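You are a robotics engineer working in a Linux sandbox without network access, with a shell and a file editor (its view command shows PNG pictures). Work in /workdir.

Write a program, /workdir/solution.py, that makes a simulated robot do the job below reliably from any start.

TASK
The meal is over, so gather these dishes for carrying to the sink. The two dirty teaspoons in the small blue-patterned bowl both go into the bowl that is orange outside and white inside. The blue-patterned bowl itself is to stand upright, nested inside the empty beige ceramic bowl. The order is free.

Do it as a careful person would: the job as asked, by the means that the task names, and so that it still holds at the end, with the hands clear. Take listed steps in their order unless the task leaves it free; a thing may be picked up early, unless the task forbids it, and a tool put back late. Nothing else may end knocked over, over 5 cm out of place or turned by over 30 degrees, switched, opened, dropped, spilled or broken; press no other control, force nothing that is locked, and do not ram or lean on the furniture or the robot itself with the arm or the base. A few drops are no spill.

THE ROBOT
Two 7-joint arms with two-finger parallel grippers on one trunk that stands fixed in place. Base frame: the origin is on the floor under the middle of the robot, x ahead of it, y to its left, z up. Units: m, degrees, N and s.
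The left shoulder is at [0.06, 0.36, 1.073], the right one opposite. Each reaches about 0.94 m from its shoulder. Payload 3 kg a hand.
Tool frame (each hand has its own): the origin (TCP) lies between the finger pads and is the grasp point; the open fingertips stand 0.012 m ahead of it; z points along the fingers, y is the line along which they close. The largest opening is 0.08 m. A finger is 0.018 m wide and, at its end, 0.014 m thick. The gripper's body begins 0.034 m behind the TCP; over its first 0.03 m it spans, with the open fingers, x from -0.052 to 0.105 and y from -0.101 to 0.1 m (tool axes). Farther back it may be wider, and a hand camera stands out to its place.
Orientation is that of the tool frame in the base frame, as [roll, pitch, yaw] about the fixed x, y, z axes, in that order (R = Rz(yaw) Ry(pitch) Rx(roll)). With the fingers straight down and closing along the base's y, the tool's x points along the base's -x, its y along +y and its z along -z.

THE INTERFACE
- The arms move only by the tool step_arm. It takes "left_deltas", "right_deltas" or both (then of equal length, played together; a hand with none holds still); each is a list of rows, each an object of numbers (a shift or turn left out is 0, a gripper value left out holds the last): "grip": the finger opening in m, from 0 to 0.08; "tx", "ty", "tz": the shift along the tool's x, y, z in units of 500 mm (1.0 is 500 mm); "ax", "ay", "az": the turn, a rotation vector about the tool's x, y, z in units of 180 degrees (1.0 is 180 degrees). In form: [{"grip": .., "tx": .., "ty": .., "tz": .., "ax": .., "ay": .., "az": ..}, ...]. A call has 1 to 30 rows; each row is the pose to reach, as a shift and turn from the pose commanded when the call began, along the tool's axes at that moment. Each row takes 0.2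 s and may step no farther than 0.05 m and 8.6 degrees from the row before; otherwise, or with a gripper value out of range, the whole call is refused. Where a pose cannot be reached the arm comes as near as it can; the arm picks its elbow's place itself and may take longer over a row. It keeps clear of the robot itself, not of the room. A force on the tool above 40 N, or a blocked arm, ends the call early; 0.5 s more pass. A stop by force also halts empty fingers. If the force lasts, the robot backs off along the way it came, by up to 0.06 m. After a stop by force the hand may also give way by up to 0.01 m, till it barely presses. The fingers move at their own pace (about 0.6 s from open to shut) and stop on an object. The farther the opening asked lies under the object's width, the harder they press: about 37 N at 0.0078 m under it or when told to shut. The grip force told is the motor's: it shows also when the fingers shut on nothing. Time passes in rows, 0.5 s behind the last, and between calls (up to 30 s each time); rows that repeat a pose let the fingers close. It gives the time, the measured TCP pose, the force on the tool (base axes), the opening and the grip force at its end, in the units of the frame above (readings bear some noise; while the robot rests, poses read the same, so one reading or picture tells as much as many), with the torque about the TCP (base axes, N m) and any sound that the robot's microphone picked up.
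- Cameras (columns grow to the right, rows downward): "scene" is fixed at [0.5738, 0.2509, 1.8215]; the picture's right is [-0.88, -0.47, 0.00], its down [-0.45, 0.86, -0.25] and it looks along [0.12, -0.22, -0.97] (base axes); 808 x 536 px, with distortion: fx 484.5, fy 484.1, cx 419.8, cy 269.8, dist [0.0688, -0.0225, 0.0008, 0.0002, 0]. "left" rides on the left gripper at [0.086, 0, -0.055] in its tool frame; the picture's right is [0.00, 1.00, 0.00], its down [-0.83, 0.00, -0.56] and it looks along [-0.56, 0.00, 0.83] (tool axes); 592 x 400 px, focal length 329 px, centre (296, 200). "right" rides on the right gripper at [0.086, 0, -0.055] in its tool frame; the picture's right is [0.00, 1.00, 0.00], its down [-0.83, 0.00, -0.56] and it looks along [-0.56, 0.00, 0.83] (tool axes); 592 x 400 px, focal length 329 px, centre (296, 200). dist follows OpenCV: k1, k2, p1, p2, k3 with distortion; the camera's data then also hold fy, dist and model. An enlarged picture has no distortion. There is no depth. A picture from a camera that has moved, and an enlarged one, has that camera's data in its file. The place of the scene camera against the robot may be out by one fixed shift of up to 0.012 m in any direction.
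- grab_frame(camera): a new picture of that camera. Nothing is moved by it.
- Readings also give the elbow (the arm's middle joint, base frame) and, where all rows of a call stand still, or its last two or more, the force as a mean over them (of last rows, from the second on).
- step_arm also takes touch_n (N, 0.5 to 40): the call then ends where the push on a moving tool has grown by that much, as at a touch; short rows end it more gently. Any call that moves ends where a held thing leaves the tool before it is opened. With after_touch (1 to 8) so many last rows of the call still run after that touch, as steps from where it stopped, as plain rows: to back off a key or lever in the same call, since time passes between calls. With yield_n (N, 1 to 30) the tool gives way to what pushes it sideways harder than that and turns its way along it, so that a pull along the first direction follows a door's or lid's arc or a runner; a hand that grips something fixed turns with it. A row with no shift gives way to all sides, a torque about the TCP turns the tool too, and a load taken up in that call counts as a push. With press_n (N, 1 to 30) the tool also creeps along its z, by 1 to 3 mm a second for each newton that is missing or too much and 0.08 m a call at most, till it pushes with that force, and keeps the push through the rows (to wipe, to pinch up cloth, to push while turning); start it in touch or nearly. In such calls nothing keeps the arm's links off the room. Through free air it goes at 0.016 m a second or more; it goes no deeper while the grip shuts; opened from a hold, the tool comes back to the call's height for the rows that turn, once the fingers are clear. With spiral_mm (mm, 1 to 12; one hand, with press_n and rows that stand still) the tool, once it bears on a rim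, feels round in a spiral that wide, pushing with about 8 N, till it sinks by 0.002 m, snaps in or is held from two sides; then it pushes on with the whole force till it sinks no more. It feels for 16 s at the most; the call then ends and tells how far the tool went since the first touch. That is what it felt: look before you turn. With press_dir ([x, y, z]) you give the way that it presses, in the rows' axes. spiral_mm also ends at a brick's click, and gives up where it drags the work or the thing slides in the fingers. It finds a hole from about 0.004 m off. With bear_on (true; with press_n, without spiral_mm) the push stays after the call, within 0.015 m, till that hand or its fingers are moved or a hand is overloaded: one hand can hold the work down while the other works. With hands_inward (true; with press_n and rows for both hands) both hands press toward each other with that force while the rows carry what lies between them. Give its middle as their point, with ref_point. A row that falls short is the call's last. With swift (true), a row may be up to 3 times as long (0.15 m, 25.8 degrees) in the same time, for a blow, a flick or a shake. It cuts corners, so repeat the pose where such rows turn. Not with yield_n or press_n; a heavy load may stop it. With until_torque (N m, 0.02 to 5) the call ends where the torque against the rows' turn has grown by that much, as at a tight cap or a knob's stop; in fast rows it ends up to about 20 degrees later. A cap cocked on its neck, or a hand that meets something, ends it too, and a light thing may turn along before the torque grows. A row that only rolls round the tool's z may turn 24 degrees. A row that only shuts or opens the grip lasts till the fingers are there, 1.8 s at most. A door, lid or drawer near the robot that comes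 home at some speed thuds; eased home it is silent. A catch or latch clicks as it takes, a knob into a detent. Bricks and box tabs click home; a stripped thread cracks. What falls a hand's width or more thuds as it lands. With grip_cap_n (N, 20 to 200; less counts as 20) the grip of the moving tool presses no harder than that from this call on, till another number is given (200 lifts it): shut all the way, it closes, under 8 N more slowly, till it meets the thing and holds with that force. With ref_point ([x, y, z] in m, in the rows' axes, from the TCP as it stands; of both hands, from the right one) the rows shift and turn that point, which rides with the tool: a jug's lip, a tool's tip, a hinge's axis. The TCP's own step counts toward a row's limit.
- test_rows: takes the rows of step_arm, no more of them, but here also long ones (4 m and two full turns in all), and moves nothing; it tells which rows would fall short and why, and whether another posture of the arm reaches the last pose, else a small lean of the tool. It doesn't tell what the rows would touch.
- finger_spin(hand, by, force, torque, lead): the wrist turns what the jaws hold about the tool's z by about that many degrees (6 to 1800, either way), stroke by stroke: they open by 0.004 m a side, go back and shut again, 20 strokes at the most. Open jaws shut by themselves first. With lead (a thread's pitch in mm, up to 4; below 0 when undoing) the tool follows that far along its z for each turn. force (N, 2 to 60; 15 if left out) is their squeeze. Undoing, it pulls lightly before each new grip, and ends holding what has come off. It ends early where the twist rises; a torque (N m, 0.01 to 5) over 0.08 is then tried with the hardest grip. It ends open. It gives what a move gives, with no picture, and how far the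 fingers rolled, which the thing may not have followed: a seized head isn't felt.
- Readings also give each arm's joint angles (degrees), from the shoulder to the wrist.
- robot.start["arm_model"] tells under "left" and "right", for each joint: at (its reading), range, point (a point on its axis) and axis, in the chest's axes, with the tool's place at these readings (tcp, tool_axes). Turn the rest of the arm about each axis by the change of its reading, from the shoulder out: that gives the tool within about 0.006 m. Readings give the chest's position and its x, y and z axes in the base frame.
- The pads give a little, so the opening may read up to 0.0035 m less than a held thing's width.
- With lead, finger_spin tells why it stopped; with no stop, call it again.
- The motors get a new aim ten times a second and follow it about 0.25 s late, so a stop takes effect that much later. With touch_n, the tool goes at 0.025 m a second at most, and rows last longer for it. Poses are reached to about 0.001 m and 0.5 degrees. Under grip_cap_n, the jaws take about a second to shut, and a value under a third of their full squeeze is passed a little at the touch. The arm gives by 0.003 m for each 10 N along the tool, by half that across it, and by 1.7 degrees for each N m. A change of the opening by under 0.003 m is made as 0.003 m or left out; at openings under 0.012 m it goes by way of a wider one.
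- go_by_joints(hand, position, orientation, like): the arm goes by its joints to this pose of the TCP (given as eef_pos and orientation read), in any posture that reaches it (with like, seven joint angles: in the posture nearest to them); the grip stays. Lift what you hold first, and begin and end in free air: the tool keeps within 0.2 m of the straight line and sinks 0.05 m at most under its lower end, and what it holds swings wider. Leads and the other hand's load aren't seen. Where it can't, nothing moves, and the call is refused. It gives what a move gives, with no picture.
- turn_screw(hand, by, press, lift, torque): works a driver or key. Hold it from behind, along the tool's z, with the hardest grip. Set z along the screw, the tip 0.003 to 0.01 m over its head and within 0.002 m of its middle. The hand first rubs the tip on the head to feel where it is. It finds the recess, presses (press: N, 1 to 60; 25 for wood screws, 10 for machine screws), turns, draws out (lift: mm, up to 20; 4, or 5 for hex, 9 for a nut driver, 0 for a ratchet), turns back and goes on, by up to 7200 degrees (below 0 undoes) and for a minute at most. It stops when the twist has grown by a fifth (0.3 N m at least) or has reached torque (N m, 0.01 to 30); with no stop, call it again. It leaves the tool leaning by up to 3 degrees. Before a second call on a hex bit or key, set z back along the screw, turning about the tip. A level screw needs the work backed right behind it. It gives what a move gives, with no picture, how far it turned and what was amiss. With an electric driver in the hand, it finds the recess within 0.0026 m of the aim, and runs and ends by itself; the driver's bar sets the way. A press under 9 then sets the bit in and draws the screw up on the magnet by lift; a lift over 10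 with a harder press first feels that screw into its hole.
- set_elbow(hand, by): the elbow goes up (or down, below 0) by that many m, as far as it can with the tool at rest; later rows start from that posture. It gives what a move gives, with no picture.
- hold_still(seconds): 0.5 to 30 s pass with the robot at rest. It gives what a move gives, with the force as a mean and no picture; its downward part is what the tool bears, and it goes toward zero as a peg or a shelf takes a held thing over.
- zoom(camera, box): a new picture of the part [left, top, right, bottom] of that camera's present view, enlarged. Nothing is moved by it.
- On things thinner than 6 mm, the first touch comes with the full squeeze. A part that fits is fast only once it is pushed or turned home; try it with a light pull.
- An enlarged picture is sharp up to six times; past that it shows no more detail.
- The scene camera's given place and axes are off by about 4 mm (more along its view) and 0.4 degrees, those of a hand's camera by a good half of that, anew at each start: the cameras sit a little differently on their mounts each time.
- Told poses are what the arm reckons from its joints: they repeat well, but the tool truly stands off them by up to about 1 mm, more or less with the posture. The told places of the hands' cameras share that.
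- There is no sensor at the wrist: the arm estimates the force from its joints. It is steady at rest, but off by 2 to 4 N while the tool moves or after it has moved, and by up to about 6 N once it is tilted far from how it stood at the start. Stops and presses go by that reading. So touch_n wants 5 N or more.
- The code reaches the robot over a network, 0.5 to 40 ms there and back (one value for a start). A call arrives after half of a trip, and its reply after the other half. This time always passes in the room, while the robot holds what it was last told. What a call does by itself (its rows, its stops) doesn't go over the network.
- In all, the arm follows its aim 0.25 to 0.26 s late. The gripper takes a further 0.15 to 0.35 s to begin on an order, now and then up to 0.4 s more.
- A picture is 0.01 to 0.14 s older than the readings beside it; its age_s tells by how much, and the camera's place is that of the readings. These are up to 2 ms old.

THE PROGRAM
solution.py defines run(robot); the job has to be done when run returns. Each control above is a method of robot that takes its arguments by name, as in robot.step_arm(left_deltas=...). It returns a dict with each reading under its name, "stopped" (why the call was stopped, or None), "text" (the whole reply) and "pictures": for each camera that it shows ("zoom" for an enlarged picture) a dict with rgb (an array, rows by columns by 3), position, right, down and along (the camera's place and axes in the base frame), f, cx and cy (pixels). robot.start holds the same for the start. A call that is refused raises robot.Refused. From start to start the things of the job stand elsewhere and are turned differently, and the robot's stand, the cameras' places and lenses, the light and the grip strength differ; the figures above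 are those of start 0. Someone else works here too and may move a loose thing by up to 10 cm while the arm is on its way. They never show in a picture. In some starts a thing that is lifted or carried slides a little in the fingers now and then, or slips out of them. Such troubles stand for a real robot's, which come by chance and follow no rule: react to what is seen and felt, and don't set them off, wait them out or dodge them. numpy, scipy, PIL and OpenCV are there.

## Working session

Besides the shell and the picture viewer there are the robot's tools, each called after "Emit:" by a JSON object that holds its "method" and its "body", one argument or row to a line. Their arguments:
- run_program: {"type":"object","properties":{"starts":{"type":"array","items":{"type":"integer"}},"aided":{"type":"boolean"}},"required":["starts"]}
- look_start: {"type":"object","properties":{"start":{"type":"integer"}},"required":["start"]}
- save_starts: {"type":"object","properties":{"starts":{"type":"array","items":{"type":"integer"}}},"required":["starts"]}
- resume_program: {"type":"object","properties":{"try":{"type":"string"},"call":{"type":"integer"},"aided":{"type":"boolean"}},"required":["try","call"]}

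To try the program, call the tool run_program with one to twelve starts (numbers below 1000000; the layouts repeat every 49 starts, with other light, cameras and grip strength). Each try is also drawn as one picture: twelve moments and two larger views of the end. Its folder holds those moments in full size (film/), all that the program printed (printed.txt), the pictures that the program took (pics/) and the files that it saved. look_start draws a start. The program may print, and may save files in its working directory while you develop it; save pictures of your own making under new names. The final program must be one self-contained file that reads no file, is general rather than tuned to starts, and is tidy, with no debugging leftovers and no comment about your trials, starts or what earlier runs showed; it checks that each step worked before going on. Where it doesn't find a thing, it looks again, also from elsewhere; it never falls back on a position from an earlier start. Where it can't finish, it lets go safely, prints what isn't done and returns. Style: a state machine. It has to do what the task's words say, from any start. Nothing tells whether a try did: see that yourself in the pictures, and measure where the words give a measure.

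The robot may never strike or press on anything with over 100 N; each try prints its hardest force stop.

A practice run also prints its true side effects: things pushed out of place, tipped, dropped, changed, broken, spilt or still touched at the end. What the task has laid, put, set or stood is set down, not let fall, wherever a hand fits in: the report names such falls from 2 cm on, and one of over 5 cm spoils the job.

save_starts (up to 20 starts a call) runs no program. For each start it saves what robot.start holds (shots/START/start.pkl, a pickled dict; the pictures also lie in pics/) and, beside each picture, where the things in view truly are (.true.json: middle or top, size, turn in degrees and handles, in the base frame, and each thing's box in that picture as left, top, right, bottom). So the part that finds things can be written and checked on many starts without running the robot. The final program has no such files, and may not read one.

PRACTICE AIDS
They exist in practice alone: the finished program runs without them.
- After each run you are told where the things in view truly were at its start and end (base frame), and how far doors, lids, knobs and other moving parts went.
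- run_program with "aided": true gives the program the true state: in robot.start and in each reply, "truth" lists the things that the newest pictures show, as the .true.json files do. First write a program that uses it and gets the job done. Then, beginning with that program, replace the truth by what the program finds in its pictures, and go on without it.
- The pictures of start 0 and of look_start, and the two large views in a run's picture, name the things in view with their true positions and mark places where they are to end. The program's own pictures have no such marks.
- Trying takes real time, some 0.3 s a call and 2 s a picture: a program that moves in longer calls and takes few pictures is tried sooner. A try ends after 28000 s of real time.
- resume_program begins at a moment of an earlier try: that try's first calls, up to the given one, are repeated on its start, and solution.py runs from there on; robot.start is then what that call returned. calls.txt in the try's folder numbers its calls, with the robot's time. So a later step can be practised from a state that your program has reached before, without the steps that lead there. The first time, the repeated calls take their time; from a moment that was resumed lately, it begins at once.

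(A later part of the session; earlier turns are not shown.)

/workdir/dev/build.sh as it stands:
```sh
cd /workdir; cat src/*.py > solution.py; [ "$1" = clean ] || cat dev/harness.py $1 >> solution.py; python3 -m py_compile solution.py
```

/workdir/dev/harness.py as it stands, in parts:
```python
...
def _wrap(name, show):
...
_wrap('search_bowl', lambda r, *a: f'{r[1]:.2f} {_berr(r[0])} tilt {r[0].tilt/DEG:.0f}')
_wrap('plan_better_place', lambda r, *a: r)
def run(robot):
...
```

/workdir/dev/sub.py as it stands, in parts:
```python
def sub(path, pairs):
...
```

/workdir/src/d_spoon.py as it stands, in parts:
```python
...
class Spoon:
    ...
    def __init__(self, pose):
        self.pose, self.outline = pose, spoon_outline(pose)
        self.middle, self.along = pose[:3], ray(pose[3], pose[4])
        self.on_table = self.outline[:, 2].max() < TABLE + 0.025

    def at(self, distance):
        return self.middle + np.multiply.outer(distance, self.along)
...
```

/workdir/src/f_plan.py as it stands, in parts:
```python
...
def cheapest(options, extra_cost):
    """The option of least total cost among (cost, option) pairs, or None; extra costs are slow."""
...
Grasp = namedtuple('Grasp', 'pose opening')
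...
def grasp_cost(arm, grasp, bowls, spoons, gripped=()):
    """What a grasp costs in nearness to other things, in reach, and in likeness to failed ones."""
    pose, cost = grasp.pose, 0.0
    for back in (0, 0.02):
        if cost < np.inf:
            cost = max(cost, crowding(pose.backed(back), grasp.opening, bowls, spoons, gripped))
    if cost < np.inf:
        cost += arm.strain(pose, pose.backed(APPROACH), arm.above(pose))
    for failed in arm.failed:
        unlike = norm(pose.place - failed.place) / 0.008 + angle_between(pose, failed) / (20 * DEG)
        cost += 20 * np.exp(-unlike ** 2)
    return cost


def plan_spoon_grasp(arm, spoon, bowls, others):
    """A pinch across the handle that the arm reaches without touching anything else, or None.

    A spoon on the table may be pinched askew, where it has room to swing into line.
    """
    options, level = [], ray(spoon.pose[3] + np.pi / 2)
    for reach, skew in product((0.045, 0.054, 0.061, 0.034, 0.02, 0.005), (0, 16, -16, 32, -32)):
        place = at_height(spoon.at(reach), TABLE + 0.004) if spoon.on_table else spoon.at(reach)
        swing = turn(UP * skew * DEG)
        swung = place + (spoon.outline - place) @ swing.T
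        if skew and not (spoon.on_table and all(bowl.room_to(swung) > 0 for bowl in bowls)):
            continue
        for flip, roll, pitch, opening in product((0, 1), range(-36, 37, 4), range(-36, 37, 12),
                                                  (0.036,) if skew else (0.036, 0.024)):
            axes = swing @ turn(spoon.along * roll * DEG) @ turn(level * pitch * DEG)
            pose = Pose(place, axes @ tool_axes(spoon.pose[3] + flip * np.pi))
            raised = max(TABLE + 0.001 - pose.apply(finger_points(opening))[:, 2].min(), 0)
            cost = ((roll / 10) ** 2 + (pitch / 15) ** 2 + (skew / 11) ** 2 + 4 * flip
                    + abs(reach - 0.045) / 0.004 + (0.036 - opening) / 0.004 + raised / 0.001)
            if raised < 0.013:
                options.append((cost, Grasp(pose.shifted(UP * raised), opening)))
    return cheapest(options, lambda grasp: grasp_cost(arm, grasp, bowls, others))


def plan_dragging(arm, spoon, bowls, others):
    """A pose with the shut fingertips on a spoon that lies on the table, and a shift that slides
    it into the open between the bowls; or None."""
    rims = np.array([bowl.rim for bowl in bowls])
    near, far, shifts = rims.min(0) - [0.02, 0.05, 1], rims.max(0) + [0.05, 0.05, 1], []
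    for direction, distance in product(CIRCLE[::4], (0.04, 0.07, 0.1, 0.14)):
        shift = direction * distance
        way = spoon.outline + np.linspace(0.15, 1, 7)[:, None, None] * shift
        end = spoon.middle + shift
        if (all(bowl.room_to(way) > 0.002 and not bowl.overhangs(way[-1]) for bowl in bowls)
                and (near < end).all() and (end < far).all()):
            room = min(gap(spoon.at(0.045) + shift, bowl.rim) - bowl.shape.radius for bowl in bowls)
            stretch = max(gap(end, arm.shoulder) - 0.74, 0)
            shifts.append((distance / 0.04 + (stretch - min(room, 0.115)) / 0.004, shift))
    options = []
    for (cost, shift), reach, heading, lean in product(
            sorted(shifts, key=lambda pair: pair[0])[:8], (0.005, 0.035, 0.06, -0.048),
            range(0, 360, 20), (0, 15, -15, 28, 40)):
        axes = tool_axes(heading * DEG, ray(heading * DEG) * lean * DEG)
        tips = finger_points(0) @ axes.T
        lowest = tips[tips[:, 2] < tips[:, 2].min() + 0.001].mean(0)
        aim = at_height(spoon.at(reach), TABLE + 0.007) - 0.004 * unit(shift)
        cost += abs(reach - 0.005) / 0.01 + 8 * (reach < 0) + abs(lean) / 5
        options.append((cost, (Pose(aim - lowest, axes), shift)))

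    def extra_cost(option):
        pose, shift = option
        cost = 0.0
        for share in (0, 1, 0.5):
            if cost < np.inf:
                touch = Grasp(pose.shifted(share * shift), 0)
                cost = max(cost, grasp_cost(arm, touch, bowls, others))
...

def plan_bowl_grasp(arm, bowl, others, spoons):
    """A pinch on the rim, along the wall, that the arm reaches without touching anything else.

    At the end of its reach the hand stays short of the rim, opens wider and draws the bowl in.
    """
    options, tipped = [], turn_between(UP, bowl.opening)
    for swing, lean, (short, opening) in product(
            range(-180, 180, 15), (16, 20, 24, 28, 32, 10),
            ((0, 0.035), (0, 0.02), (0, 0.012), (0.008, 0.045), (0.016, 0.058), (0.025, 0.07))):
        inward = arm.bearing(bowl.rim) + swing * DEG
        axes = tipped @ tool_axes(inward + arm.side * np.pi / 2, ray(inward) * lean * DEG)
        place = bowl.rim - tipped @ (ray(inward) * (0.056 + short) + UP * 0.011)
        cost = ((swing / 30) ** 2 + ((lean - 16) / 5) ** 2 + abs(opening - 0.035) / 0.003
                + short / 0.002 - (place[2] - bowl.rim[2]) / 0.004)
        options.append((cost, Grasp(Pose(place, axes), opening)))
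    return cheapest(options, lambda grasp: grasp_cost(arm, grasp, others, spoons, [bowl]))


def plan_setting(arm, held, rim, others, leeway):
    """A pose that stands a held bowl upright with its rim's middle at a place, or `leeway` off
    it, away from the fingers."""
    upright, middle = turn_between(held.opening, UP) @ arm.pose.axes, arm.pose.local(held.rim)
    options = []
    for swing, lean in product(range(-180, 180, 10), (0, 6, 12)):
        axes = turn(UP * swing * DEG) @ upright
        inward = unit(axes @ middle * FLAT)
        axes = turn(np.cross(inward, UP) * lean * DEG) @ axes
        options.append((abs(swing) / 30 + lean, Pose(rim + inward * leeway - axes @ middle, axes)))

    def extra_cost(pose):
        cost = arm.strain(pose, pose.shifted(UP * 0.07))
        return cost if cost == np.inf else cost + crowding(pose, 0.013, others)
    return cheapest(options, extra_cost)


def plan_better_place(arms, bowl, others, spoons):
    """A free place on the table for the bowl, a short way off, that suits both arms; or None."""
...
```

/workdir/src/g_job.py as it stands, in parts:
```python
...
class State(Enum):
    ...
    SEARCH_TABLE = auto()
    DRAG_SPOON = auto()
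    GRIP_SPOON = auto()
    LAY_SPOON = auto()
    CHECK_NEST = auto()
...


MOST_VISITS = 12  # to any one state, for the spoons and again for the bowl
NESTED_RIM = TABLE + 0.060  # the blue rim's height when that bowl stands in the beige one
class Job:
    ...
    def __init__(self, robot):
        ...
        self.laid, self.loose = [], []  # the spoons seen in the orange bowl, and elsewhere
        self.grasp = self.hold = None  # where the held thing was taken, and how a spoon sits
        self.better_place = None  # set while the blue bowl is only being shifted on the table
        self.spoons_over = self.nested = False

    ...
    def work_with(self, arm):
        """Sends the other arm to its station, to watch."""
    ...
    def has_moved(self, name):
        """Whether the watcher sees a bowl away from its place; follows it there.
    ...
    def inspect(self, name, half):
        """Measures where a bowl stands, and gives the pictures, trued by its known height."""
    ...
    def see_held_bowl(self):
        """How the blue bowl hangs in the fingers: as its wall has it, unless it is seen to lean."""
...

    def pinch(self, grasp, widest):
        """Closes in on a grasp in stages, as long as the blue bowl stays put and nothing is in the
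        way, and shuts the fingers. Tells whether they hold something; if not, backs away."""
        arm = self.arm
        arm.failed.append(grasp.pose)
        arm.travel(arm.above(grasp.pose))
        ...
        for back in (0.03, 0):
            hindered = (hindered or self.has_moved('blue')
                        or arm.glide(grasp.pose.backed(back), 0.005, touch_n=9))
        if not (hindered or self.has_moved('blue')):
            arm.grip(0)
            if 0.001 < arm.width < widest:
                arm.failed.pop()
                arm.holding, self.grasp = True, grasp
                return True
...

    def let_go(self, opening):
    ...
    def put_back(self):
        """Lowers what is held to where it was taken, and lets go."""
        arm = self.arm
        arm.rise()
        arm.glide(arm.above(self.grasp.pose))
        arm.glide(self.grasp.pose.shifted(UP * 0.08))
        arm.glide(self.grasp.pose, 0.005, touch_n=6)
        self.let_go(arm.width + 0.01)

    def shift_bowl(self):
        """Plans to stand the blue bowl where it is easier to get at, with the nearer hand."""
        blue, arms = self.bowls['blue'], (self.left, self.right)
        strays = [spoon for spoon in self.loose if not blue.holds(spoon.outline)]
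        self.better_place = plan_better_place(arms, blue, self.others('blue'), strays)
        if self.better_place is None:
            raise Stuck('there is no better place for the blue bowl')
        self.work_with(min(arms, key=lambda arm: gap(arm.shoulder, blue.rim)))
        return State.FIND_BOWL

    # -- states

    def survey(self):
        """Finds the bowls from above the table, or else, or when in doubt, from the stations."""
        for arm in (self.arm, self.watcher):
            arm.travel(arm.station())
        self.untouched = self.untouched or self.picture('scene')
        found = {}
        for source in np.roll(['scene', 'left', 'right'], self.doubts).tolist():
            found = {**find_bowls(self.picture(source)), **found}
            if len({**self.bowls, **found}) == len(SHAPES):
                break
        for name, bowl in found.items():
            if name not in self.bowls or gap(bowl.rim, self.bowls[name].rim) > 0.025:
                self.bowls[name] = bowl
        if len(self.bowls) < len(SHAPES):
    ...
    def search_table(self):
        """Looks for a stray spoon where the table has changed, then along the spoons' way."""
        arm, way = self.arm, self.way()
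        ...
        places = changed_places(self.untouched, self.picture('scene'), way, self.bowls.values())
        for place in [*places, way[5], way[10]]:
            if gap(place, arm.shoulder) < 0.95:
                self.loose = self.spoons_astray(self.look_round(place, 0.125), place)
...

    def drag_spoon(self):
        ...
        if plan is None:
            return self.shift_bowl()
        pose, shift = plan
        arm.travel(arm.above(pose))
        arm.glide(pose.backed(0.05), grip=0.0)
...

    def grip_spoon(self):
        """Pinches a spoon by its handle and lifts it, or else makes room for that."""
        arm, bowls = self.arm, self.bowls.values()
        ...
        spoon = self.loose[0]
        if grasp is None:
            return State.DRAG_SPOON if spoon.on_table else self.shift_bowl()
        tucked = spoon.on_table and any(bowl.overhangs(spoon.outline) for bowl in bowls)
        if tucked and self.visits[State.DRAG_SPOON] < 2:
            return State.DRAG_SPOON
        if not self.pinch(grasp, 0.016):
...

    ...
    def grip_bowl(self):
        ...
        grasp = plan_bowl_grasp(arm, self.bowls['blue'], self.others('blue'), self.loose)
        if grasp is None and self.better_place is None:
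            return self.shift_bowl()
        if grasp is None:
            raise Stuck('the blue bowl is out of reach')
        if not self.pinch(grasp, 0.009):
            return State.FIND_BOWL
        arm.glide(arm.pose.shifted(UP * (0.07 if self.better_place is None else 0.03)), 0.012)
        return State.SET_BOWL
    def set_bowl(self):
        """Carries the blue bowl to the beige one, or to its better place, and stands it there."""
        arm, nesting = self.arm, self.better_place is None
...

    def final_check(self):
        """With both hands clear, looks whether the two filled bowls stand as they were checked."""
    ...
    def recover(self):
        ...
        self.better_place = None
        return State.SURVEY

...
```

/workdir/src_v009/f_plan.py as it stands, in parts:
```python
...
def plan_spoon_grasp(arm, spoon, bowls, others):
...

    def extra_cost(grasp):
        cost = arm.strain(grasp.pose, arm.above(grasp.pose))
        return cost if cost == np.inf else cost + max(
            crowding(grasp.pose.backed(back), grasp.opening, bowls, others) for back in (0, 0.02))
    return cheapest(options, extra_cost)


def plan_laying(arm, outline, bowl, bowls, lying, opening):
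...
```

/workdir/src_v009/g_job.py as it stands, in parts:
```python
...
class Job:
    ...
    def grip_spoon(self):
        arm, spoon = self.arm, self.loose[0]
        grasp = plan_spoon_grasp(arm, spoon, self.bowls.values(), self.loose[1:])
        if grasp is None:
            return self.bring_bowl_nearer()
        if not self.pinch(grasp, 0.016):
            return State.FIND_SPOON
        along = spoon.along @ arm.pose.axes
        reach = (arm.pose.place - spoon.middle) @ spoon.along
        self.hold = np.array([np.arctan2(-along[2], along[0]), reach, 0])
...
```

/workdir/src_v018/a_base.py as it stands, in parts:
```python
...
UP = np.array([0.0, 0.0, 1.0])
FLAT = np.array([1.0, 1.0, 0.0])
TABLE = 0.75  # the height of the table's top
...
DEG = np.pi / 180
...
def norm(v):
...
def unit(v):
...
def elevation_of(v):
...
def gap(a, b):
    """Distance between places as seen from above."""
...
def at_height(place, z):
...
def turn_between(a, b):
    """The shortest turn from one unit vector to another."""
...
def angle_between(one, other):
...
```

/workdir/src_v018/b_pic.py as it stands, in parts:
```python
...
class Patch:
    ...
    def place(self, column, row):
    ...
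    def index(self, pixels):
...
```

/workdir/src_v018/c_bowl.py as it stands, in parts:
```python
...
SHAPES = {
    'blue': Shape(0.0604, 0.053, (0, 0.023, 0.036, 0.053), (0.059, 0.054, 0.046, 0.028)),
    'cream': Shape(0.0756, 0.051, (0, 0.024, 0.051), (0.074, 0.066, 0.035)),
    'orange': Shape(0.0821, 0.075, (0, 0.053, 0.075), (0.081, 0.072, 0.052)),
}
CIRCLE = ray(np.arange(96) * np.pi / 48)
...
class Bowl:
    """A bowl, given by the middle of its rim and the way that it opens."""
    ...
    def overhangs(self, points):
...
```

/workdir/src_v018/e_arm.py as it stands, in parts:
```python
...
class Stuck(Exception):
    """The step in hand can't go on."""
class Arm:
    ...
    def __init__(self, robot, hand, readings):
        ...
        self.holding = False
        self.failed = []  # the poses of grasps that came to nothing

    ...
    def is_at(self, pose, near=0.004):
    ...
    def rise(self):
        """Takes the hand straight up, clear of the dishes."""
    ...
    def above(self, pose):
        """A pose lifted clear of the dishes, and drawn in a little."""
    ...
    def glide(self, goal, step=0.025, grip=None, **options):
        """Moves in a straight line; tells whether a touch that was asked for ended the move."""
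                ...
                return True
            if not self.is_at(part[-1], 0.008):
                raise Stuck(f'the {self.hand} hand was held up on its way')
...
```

View /workdir/dev/v.png

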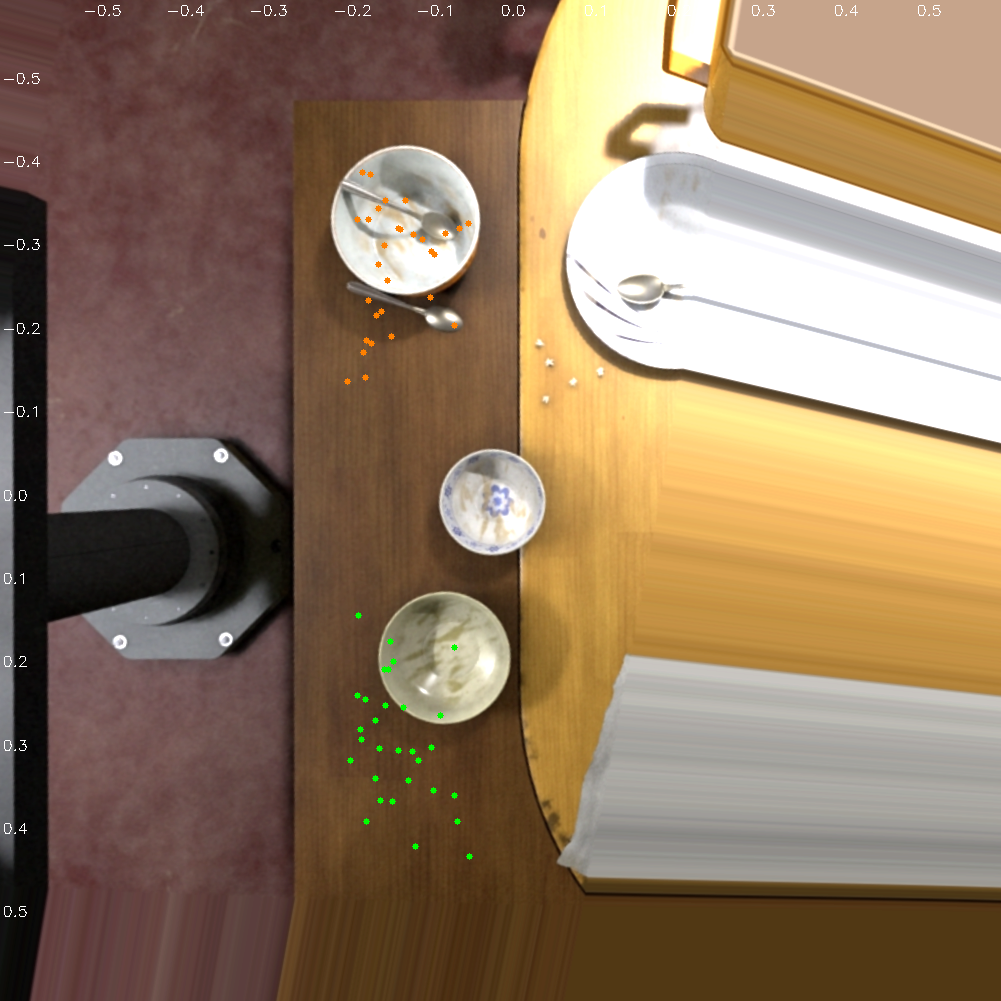

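```bash
cd /workdir && cp -r src src_v022 && cat dev/sub.py && cat > /tmp/ed.py <<'E'
exec(open('dev/sub.py').read())
sub('src/e_arm.py',[("self.failed = []  # the poses of grasps that came to nothing","self.tried = []  # the poses of earlier grasps; a second go at a thing keeps off them")])
sub('src/d_spoon.py',[("""        self.on_table = self.outline[:, 2].max() < TABLE + 0.025
""","""        self.on_table = self.outline[:, 2].max() < TABLE + 0.025
        self.face_down = np.cos(pose[5]) < 0
""")])
sub('src/f_plan.py',[
("and in likeness to failed ones.","and in likeness to tried ones."),
("""    for failed in arm.failed:
        unlike = norm(pose.place - failed.place) / 0.008 + angle_between(pose, failed) / (20 * DEG)
""","""    for tried in arm.tried:
        unlike = norm(pose.place - tried.place) / 0.008 + angle_between(pose, tried) / (20 * DEG)
"""),
("""    A spoon on the table may be pinched askew, where it has room to swing into line.
""","""    A spoon on the table may be pinched askew, where it has room to swing into line. The head
    should dip below the fingers, above all on the camera's side, for it to go into a bowl first.
"""),
("""            cost = ((roll / 10) ** 2 + (pitch / 15) ** 2 + (skew / 11) ** 2 + 4 * flip
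                    + abs(reach - 0.045) / 0.004 + (0.036 - opening) / 0.004 + raised / 0.001)
            if raised < 0.013:
""","""            dip = np.arcsin(-spoon.along @ pose.axes[:, 2]) / DEG
            cost = ((roll / 10) ** 2 + (pitch / 15) ** 2 + (skew / 11) ** 2 + 4 * flip
                    + abs(reach - 0.045) / 0.004 + (0.036 - opening) / 0.004 + raised / 0.0006
                    + max(-6 - dip, 0) / 4)
            if raised < 0.013 and (dip > 18 or not flip):
"""),
("""    near, far, shifts = rims.min(0) - [0.02, 0.05, 1], rims.max(0) + [0.05, 0.05, 1], []
""","""    near = np.minimum(rims.min(0) - [0.02, 0.05, 1], spoon.middle)
    far, shifts = np.maximum(rims.max(0) + [0.05, 0.05, 1], spoon.middle), []
"""),
("(0.005, 0.035, 0.06, -0.048),","(0.005, -0.018, 0.035, 0.06, -0.048),"),
("cost += abs(reach - 0.005) / 0.01 + 8 * (reach < 0) + abs(lean) / 5\n",
 "cost += abs(reach - 0.005) / 0.01 + abs(lean) / 5\n        cost += (reach < -0.025) * (30 if spoon.face_down else 8)\n"),
("def plan_bowl_grasp(arm, bowl, others, spoons):\n    \"\"\"A pinch on the rim, along the wall, that the arm reaches without touching anything else.\n",
 "def plan_bowl_grasp(arm, bowl, others, spoons, shift=np.zeros(3)):\n    \"\"\"A pinch on the rim, along the wall, that the arm reaches without touching anything else,\n    also after a shift; or None.\n"),
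("options, tipped = [], turn_between(UP, bowl.opening)","options, tipped, radius = [], turn_between(UP, bowl.opening), bowl.shape.radii[0] - 0.003"),
("(0.056 + short)","(radius + short)"),
("""    return cheapest(options, lambda grasp: grasp_cost(arm, grasp, others, spoons, [bowl]))
""","""
    def extra_cost(grasp):
        shifted = Grasp(grasp.pose.shifted(shift), grasp.opening)
        return max(grasp_cost(arm, grasp, others, spoons, [bowl]),
                   grasp_cost(arm, shifted, others, [s for s in spoons if s.on_table]))
    return cheapest(options, extra_cost)
"""),
('''def plan_setting(arm, held, rim, others, leeway):
    """A pose that stands a held bowl upright with its rim's middle at a place, or `leeway` off
    it, away from the fingers."""''','''def plan_setting(arm, held, rim, others):
    """A pose that stands a held bowl upright with its rim's middle just beyond a place, which
    leaves room for the outer finger; or None."""'''),
("inward * leeway","inward * 0.004"),
])
s=open('src/f_plan.py').read(); i=s.index('def plan_better_place')
s=s[:i]+'''def plan_shift(arms, bowl, others, spoons):
    """A short way over free table that gives a bowl more room, or None.

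    The blue bowl is also brought within reach of both arms. Any other stays near its place.
    """
    options, free = [], bowl.name == 'blue'
    front = min(other.rim[0] for other in (bowl, *others))

    def room(place):
        return min([gap(place, other.rim) - other.shape.radius for other in others]
                   + [gap(place, spoon.outline).min() for spoon in spoons]) - bowl.shape.radius

    for direction, distance in product(CIRCLE[::4], (0.05, 0.08, 0.11) if free else (0.035,)):
        way = bowl.rim + np.linspace(0.3, 1, 6)[:, None] * direction * distance
        rooms = [room(place) for place in way]
        if min(rooms) > min(room(bowl.rim), 0.02) and way[-1, 0] > front - 0.001:
            farthest = max(gap(way[-1], arm.shoulder) for arm in arms) * free
            cost = max(farthest, 0.8) + 0.1 * distance - 0.2 * min(rooms[-1], 0.1)
            options.append((cost + max(0.025 - rooms[-1], 0), direction * distance))
    return cheapest(options, lambda shift: 0)
'''
open('src/f_plan.py','w').write(s)
s=open('src/g_job.py').read()
i=s.index('    def shift_bowl(self)'); j=s.index('    # -- states'); s=s[:i]+s[j:]
open('src/g_job.py','w').write(s)
sub('src/g_job.py',[
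("    DRAG_SPOON = auto()\n","    DRAG_SPOON = auto()\n    SHIFT_BOWL = auto()\n"),
("        self.better_place = None  # set while the blue bowl is only being shifted on the table\n","        self.nudged = set()  # the bowls that have been slid as far as they may be\n"),
('''    def pinch(self, grasp, widest):
        """Closes in on a grasp in stages, as long as the blue bowl stays put and nothing is in the
''','''    def pinch(self, grasp, widest, name='blue'):
        """Closes in on a grasp in stages, as long as the bowl there stays put and nothing is in the
'''),
("arm.failed.append(grasp.pose)","arm.tried.append(grasp.pose)"),
("hindered or self.has_moved('blue')\n","hindered or self.has_moved(name)\n"),
("if not (hindered or self.has_moved('blue')):","if not (hindered or self.has_moved(name)):"),
("                arm.failed.pop()\n",""),
('''        """Lowers what is held to where it was taken, and lets go."""
        arm = self.arm
        arm.rise()
        arm.glide(arm.above(self.grasp.pose))
        arm.glide(self.grasp.pose.shifted(UP * 0.08))
        arm.glide(self.grasp.pose, 0.005, touch_n=6)
''','''        """Lowers what is held, if it is up in the air, to where it was taken, and lets go."""
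        arm, taken = self.arm, self.grasp.pose
        if arm.pose.place[2] > taken.place[2] + 0.012:
            arm.rise()
            arm.glide(arm.above(taken))
            arm.glide(taken.shifted(UP * 0.08))
            arm.glide(taken, 0.005, touch_n=6)
'''),
("""            return self.shift_bowl()
        pose, shift = plan
""","""            return State.SHIFT_BOWL
        pose, shift = plan
        arm.tried.append(pose)
"""),
('''    def grip_spoon(self):
''','''    def shift_bowl(self):
        """Slides a bowl by its rim, away from a spoon that it hems in or into better reach."""
        arms, name = (self.left, self.right), 'blue'
        if not self.spoons_over:
            name = min(SHAPES.keys() - self.nudged,
                       key=lambda name: self.bowls[name].distance(self.loose[0].outline).min())
        self.work_with(min(arms, key=lambda arm: gap(arm.shoulder, self.bowls[name].rim)))
        self.inspect(name, 0.1)
        arm, bowl, others = self.arm, self.bowls[name], self.others(name)
        shift = plan_shift(arms, bowl, others, [spoon for spoon in self.loose if spoon.on_table])
        if shift is None:
            raise Stuck(f'there is no better place for the {name} bowl')
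        grasp = plan_bowl_grasp(arm, bowl, others, self.loose + self.laid, shift)
        if grasp is None:
            raise Stuck(f'the {name} bowl is out of reach')
        if self.pinch(grasp, 0.009, name):
            self.nudged |= {name} - {'blue'}
            for move in (UP * 0.005, shift, -UP * 0.005):
                arm.glide(arm.pose.shifted(move), 0.005, touch_n=9)
            self.bowls[name] = Bowl(name, bowl.rim + (arm.pose.place - grasp.pose.place) * FLAT)
            self.let_go(0.02)
        return State.CHECK_NEST if self.spoons_over else State.COUNT_SPOONS

    def grip_spoon(self):
'''),
("""            return State.DRAG_SPOON if spoon.on_table else self.shift_bowl()
        tucked = spoon.on_table and any(bowl.overhangs(spoon.outline) for bowl in bowls)
        if tucked and self.visits[State.DRAG_SPOON] < 2:
""","""            return State.DRAG_SPOON if spoon.on_table else State.SHIFT_BOWL
        tucked = any(bowl.overhangs(spoon.outline) for bowl in bowls)
        slanting = elevation_of(grasp.pose.axes[:, 2]) > -62 * DEG
        if spoon.on_table and (tucked or slanting) and self.visits[State.DRAG_SPOON] < 3:
"""),
("""        if grasp is None and self.better_place is None:
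            return self.shift_bowl()
        if grasp is None:
            raise Stuck('the blue bowl is out of reach')
""","""        if grasp is None:
            return State.SHIFT_BOWL
"""),
("UP * (0.07 if self.better_place is None else 0.03)","UP * 0.07"),
(('''        """Carries the blue bowl to the beige one, or to its better place''','''    def final_check(self)'''),
'''        """Carries the blue bowl to the beige one and lowers it in till it stands."""
        arm, rim = self.arm, at_height(self.bowls['cream'].rim, NESTED_RIM)
        for _ in range(2):
            goal = plan_setting(arm, self.see_held_bowl(), rim, [self.bowls['orange']])
            if goal is None:
                raise Stuck('there is no way to set the blue bowl down')
            arm.glide(goal.shifted(UP * 0.064), 0.018)
            if self.has_moved('cream'):
                return State.SET_BOWL
        arm.glide(goal.shifted(UP * 0.02), 0.005, touch_n=6)
        if self.has_moved('cream'):
            arm.glide(goal.shifted(UP * 0.064), 0.018)
            return State.SET_BOWL
        arm.glide(goal.shifted(-UP * 0.006), 0.004, touch_n=6)
        arm.holding = False
        arm.glide(arm.pose.shifted(unit((rim - arm.pose.place) * FLAT) * 0.002), grip=0.013)
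        self.let_go(0.013)
        self.bowls['blue'] = Bowl('blue', rim)
        return State.CHECK_NEST

'''),
("""        self.better_place = None
        return State.SURVEY""","""        return State.SURVEY"""),
])
sub('src/e_arm.py',[("            if not self.is_at(part[-1], 0.008):","            if not self.is_at(part[-1], 0.016 if 'press_n' in options else 0.008):")])
sub('dev/harness.py',[("_wrap('plan_better_place'","_wrap('plan_shift'")])
E
python3 /tmp/ed.py; awk 'length>100' src/*.py; grep -n "better_place\|\.failed" src/*.py dev/scen*.py; sed -n '/def set_bowl/,/def recover/p' src/g_job.py | tail -16; sh dev/build.sh dev/scen_drop.py
```

```text
def sub(path, pairs):
    s=open(path).read()
    for a,b in pairs:
        if isinstance(a,tuple):
            i=s.index(a[0]); j=s.index(a[1],i) if a[1] else len(s); s=s[:i]+b+s[j:]
        else:
            assert a in s,a; s=s.replace(a,b)
    open(path,'w').write(s)
dev/scen_far.py:5:        self.better_place = np.array([0.06 + np.sqrt(d * d - 0.44 ** 2), -0.08, 0.803]); print('TEST far', d)
        arm.holding = False
        arm.glide(arm.pose.shifted(unit((rim - arm.pose.place) * FLAT) * 0.002), grip=0.013)
        self.let_go(0.013)
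        self.bowls['blue'] = Bowl('blue', rim)
        return State.CHECK_NEST

    def final_check(self):
        """With both hands clear, looks whether the two filled bowls stand as they were checked."""
        self.work_with(self.right)
        self.arm.travel(self.arm.station())
        if self.has_moved('orange'):
            return State.COUNT_SPOONS
        self.work_with(self.left)
        return State.CHECK_NEST if self.has_moved('cream') else State.FINISH

    def recover(self):
```

```bash
cd /workdir && cat > /tmp/ed.py <<'E'
exec(open('dev/sub.py').read())
sub('src/g_job.py',[
("MOST_VISITS = 12","MOST_VISITS = 16"),
("        self.grasp = self.hold = None","        self.leads = []  # where a spoon was left lying on the table\n        self.grasp = self.hold = None"),
('''"""Looks for a stray spoon where the table has changed, then along the spoons' way."""''','''"""Looks for a stray spoon where it was left, where the table has changed, and along the
        spoons' way."""'''),
("""        for place in [*places, way[5], way[10]]:
""","""        places, self.leads = [*self.leads, *places, way[5], way[10]], []
        for place in places:
"""),
("""        arm = self.arm
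        plan = plan_dragging(arm, self.loose[0], self.bowls.values(), self.loose[1:])
        if plan is None:
            return State.SHIFT_BOWL
        pose, shift = plan
        arm.tried.append(pose)
""","""        arm, spoon = self.arm, self.loose[0]
        plan = plan_dragging(arm, spoon, self.bowls.values(), self.loose[1:])
        self.leads = [spoon.middle + (plan[1] if plan else 0)]
        if plan is None:
            return State.SHIFT_BOWL
        pose, shift = plan
        arm.tried.append(pose)
"""),
])
E
python3 /tmp/ed.py; awk 'length>100' src/*.py; sh dev/build.sh dev/scen_drop.py
```

```text
(no output)
```

Emit:
{"method": "run_program", "body": {
  "starts": [66,101,106,52],
  "aided": true
}}

```text
start 66: the program ran to its end; ended at 1057 s after 688 calls; force stops 0; side effects: none; picture: runs/023_start66/film.png
truly, at the start (base frame, m): dirty teaspoon middle [0.866, -0.092, 0.79], turned -64.0 degrees; orange bowl middle [0.688, -0.207, 0.788], turned -97.0 degrees; dirty teaspoon middle [0.835, -0.091, 0.79], turned -104.0 degrees; blue pattern bowl middle [0.85, -0.06, 0.776], turned -90.0 degrees; cream bowl middle [0.74, 0.277, 0.776], turned -137.0 degrees
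truly, at the end (base frame, m): dirty teaspoon middle [0.683, -0.244, 0.784], turned -174.0 degrees; orange bowl middle [0.693, -0.24, 0.788], turned -94.0 degrees; dirty teaspoon middle [0.786, -0.19, 0.755], turned -76.0 degrees; blue pattern bowl middle [0.719, 0.039, 0.776], turned -79.0 degrees; cream bowl middle [0.74, 0.277, 0.776], turned -137.0 degrees
In LAY_SPOON, TEST drop at 0.46.
Not done: 1 of the 2 teaspoons seen in the orange bowl.
Not done: the blue bowl is not seen nested in the beige bowl.
real 1881 robot 1056.7 pics 296

start 101: the program ran to its end; ended at 374 s after 248 calls; force stops 0; side effects: none; picture: runs/023_start101/film.png
truly, at the start (base frame, m): dirty teaspoon middle [0.766, -0.142, 0.79], turned -64.0 degrees; orange bowl middle [0.657, -0.423, 0.788], turned 51.0 degrees; dirty teaspoon middle [0.735, -0.141, 0.79], turned -104.0 degrees; blue pattern bowl middle [0.75, -0.11, 0.776], turned -90.0 degrees; cream bowl middle [0.695, 0.067, 0.776], turned -33.0 degrees; rice crumb middle [0.8, -0.298, 0.753], turned 50.0 degrees; rice crumb middle [0.812, -0.276, 0.753], turned -90.0 degrees; rice crumb middle [0.807, -0.232, 0.753], turned 120.0 degrees
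truly, at the end (base frame, m): dirty teaspoon middle [0.674, -0.452, 0.784], turned -180.0 degrees; orange bowl middle [0.684, -0.451, 0.788], turned 51.0 degrees; dirty teaspoon middle [0.664, -0.441, 0.796], turned -140.0 degrees; blue pattern bowl middle [0.75, -0.11, 0.776], turned -90.0 degrees; cream bowl middle [0.695, 0.067, 0.776], turned -33.0 degrees
In LAY_SPOON, TEST drop at 0.56.
In LAY_SPOON, TEST drop at 0.48.
Not done: the blue bowl is not seen nested in the beige bowl.
real 551 robot 373.6 pics 105

start 106: the program ran to its end; ended at 324 s after 197 calls; force stops 0; side effects: none; picture: runs/023_start106/film.png
truly, at the start (base frame, m): dirty teaspoon middle [0.866, -0.092, 0.79], turned -64.0 degrees; orange bowl middle [0.768, -0.358, 0.788], turned -40.0 degrees; dirty teaspoon middle [0.835, -0.091, 0.79], turned -104.0 degrees; blue pattern bowl middle [0.85, -0.06, 0.776], turned -90.0 degrees; cream bowl middle [0.799, 0.326, 0.776], turned 59.0 degrees
truly, at the end (base frame, m): dirty teaspoon middle [0.781, -0.351, 0.786], turned 71.0 degrees; orange bowl middle [0.768, -0.358, 0.788], turned -40.0 degrees; dirty teaspoon middle [0.744, -0.353, 0.792], turned -152.0 degrees; blue pattern bowl middle [0.85, -0.06, 0.776], turned -90.0 degrees; cream bowl middle [0.799, 0.326, 0.776], turned 59.0 degrees
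In LAY_SPOON, TEST drop at 0.00.
In LAY_SPOON, TEST drop at 0.35.
Not done: the blue bowl is not seen nested in the beige bowl.
real 452 robot 323.8 pics 82

start 52: the program ran to its end; ended at 315 s after 204 calls; force stops 1, the hardest at 40 N; side effects: none; picture: runs/023_start52/film.png
truly, at the start (base frame, m): dirty teaspoon middle [0.766, -0.142, 0.79], turned -64.0 degrees; orange bowl middle [0.657, -0.423, 0.788], turned 51.0 degrees; dirty teaspoon middle [0.735, -0.141, 0.79], turned -104.0 degrees; blue pattern bowl middle [0.75, -0.11, 0.776], turned -90.0 degrees; cream bowl middle [0.695, 0.067, 0.776], turned -33.0 degrees; dish rag middle [0.919, 0.214, 0.753], its own corners [[0.82, 0.32, 0.754], [0.902, 0.072, 0.754], [1.012, 0.109, 0.755], [0.934, 0.354, 0.753]], 99% lying open
truly, at the end (base frame, m): dirty teaspoon middle [0.633, -0.415, 0.792], turned -144.0 degrees; orange bowl middle [0.657, -0.423, 0.788], turned 51.0 degrees; dirty teaspoon middle [0.646, -0.441, 0.791], turned -165.0 degrees; blue pattern bowl middle [0.75, -0.11, 0.776], turned -90.0 degrees; cream bowl middle [0.695, 0.067, 0.776], turned -33.0 degrees
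In LAY_SPOON, TEST drop at 0.00.
In LAY_SPOON, TEST drop at 0.33.
In DRAG_SPOON, the right hand was held up on its way.
Not done: the blue bowl is not seen nested in the beige bowl.
real 450 robot 315.3 pics 87
```

```bash
cd /workdir && wc -l src/*.py && cat src/a_base.py src/b_pic.py
```

```text
  119 src/a_base.py
  122 src/b_pic.py
  135 src/c_bowl.py
  233 src/d_spoon.py
  186 src/e_arm.py
  227 src/f_plan.py
  432 src/g_job.py
 1454 total
"""Puts two teaspoons into the orange bowl and nests the blue bowl in the beige (cream) one.

The job is the state machine `Job` at the end of the file. The right hand moves the spoons,
the left hand moves the bowl, and the idle hand's camera watches what the other one does.
Dishes are found by fitting their outlines to the edges in pictures from several spots.
Lengths are in m, angles in radians, and places in the robot's base frame.
"""
from collections import Counter, namedtuple
from enum import Enum, auto
from itertools import product

import cv2
import numpy as np
from scipy.spatial.transform import Rotation

UP = np.array([0.0, 0.0, 1.0])
FLAT = np.array([1.0, 1.0, 0.0])
TABLE = 0.75  # the height of the table's top
CLEAR = TABLE + 0.21  # a hand at this height passes over the dishes with what it holds
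DEG = np.pi / 180


# ---------------------------------------------------------------- geometry

def norm(v):
    return np.linalg.norm(v, axis=-1)


def unit(v):
    v = np.asarray(v, float)
    return v / np.maximum(norm(v), 1e-12)[..., None]


def ray(azimuth, elevation=0.0):
    """Unit vectors of the given compass directions and rises."""
    azimuth, elevation = np.broadcast_arrays(azimuth, elevation)
    level = np.cos(elevation)
    return np.stack([np.cos(azimuth) * level, np.sin(azimuth) * level, np.sin(elevation)], -1)


def azimuth_of(v):
    return np.arctan2(v[..., 1], v[..., 0])


def elevation_of(v):
    return np.arctan2(v[..., 2], norm(v[..., :2]))


def gap(a, b):
    """Distance between places as seen from above."""
    return norm((a - b)[..., :2])


def at_height(place, z):
    return place * FLAT + UP * z


def grid(*steps):
    """Every combination of the given values, one in each row."""
    return np.stack(np.meshgrid(*steps), -1).reshape(-1, len(steps))


def turn(rotation_vector):
    return Rotation.from_rotvec(rotation_vector).as_matrix()


def turn_between(a, b):
    """The shortest turn from one unit vector to another."""
    return turn(unit(np.cross(a, b)) * np.arccos(np.clip(a @ b, -1, 1)))


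class Pose(namedtuple('Pose', 'place axes')):
    """A frame: its origin, and its axes as columns."""

    def apply(self, points):
        return self.place + points @ self.axes.T

    def local(self, points):
        return (points - self.place) @ self.axes

    def shifted(self, shift):
        return Pose(self.place + shift, self.axes)

    def raised_to(self, height):
        return Pose(at_height(self.place, height), self.axes)

    def backed(self, distance):
        return self.shifted(-distance * self.axes[:, 2])


def angle_between(one, other):
    return Rotation.from_matrix(one.axes.T @ other.axes).magnitude()


def tool_axes(heading, lean=np.zeros(3)):
    """A hand with its camera side toward `heading` and its fingers swung from straight down
    toward the level vector `lean`, by that vector's length."""
    x = ray(heading)
    return turn(np.cross(lean, UP)) @ np.column_stack([x, np.cross(x, UP), -UP])


def heading_and_lean(axes):
    lean = unit(axes[:, 2] * FLAT) * (elevation_of(axes[:, 2]) + np.pi / 2)
    return azimuth_of(turn(np.cross(UP, lean)) @ axes[:, 0]), lean


def climb(score, start, spread, rounds=9, samples=240):
    """Maximises a vectorised score by sampling ever closer round the best guesses."""
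    random = np.random.default_rng(0)
    best = mean = np.array(start, float)
    cover = np.diag(np.square(spread))
    for _ in range(rounds):
        guesses = random.multivariate_normal(mean, cover, samples)
        guesses[:2] = best, mean
        values = score(guesses)
        elite = guesses[np.argsort(-values)[:samples // 10]]
        cover = 0.25 * cover + 0.75 * (elite - mean).T @ (elite - mean) / len(elite)
        best, mean = elite[0], elite.mean(0)
    return best, values.max()


# ---------------------------------------------------------------- pictures

def project(camera, points):
    """Pixel columns and rows of points in a camera's picture."""
    offset = points - camera['position']
    depth = np.maximum(offset @ camera['along'], 1e-3)
    x = np.clip(offset @ camera['right'] / depth, -1.5, 1.5)
    y = np.clip(offset @ camera['down'] / depth, -1.5, 1.5)
    if camera.get('dist') is not None:
        k1, k2, p1, p2, k3 = camera['dist']
        r2 = x * x + y * y
        gain = 1 + r2 * (k1 + r2 * (k2 + r2 * k3))
        x, y = (x * gain + 2 * p1 * x * y + p2 * (r2 + 2 * x * x),
                y * gain + 2 * p2 * x * y + p1 * (r2 + 2 * y * y))
    return camera['cx'] + camera['f'] * x, camera['cy'] + camera.get('fy', camera['f']) * y


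class Patch:
    """A picture laid out on a square of a plane, with its edges sorted by direction."""

    DIRECTIONS = 16

    def __init__(self, camera, middle, half, pixel, axes=np.eye(3)):
        self.eye, self.middle, self.axes, self.pixel = camera['position'], middle, axes, pixel
        self.half = int(half / pixel)
        self.size = 2 * self.half + 1
        rows, columns = np.mgrid[:self.size, :self.size]
        u, v = (a.astype(np.float32) for a in project(camera, self.place(columns, rows)))
        height, width = camera['rgb'].shape[:2]
        self.seen = (u > 2) & (u < width - 3) & (v > 2) & (v < height - 3)
        shrink = pixel * camera['f'] / norm(middle - self.eye)
        smooth = cv2.GaussianBlur(camera['rgb'].astype(np.float32), (0, 0), max(0.7, 0.5 * shrink))
        self.colour = cv2.remap(smooth, u, v, cv2.INTER_LINEAR, borderMode=cv2.BORDER_REPLICATE)
        self.shade = cv2.GaussianBlur(np.log(self.colour + 12), (0, 0), 0.8)
        self.maps = {}

    def place(self, column, row):
        steps = np.stack([column - self.half, row - self.half], -1) * self.pixel
        return self.middle + steps @ self.axes[:, :2].T

    def locate(self, points):
        """Where the camera's lines of sight to the points cross the plane, in pixels."""
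        eye = (self.eye - self.middle) @ self.axes
        sight = (points - self.eye) @ self.axes
        return (eye[:2] - sight[..., :2] * eye[2] / sight[..., 2:]) / self.pixel + self.half

    def slopes(self):
        return [cv2.Sobel(self.shade, cv2.CV_32F, dx, 1 - dx, scale=1 / 8) for dx in (1, 0)]

    def thin_edges(self):
        """Strength (0 to 1) and direction of the lines where the colour changes fastest."""
        gx, gy = self.slopes()
        xx, yy, xy = (gx * gx).mean(2), (gy * gy).mean(2), (gx * gy).mean(2)
        across = 0.5 * np.arctan2(2 * xy, xx - yy)
        strength = np.sqrt(np.hypot(xx - yy, 2 * xy))
        rows, columns = np.mgrid[:self.size, :self.size].astype(np.float32)
        crest = self.seen.copy()
        for side in (-1, 1):
            crest &= strength >= cv2.remap(strength, columns + side * np.cos(across),
                                           rows + side * np.sin(across), cv2.INTER_LINEAR)
        faint = max(0.015, 2.5 * np.median(strength[self.seen])) if self.seen.any() else 1.0
        return crest * strength ** 2 / (strength ** 2 + faint ** 2), across + np.pi / 2

    def edges(self, slack):
        """For each direction, how well an edge within about `slack` of each pixel matches it."""
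        if slack not in self.maps:
            strength, along = self.thin_edges()
            reach = int(np.ceil(2 * slack / self.pixel))
            falloff = np.exp(-0.5 * (np.arange(1, reach + 1) * self.pixel / slack) ** 2)
            maps = []
            for k in range(self.DIRECTIONS):
                match = strength * np.cos(along - k * np.pi / self.DIRECTIONS) ** 12
                for axis in (0, 1):
                    spread = match
                    for step, share in enumerate(falloff, 1):
                        nearby = np.maximum(np.roll(match, step, axis), np.roll(match, -step, axis))
                        spread = np.maximum(spread, np.float32(share) * nearby)
                    match = spread
                maps.append(match)
            self.maps[slack] = np.array(maps, np.float32)
        return self.maps[slack]

    def direction(self, step):
        share = np.arctan2(step[..., 1], step[..., 0]) / np.pi
        return np.rint(share * self.DIRECTIONS).astype(int) % self.DIRECTIONS

    def index(self, pixels):
        column, row = np.moveaxis(np.clip(np.rint(pixels), 0, self.size - 1).astype(int), -1, 0)
        return row, column

    def support(self, outline, slack):
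        """Edge match at each corner of closed outlines (..., corners, 3)."""
        pixels = self.locate(outline)
        step = np.roll(pixels, -1, -2) - np.roll(pixels, 1, -2)
        return self.edges(slack)[(self.direction(step), *self.index(pixels))]

    def sweep(self, outline, slack):
        """Mean edge match of a closed outline in the plane (corners, 2), put at every pixel."""
        shifts = np.rint(outline / self.pixel).astype(int)
        directions = self.direction(np.roll(outline, -1, 0) - np.roll(outline, 1, 0))
        border = int(0.1 / self.pixel)
        if ('wide', slack) not in self.maps:
            padding = ((0, 0), (border, border), (border, border))
            self.maps['wide', slack] = np.pad((self.edges(slack) * 255).astype(np.uint16), padding)
        total = np.zeros((self.size, self.size), np.uint16)
        for k, (x, y) in zip(directions, shifts + border):
            total += self.maps['wide', slack][k, y:y + self.size, x:x + self.size]
        return total / np.float32(255 * len(outline))


def displaced(camera, shift):
    """The same picture, with all that it shows taken to stand farther on by `shift`."""
    return dict(camera, position=camera['position'] + shift)


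def peaks(values, apart, count):
    """Columns and rows of the highest local maxima."""
    rows, columns = np.nonzero(values >= cv2.dilate(values, np.ones((apart, apart), np.uint8)))
    order = np.argsort(-values[rows, columns])[:count]
    return columns[order], rows[order]
```

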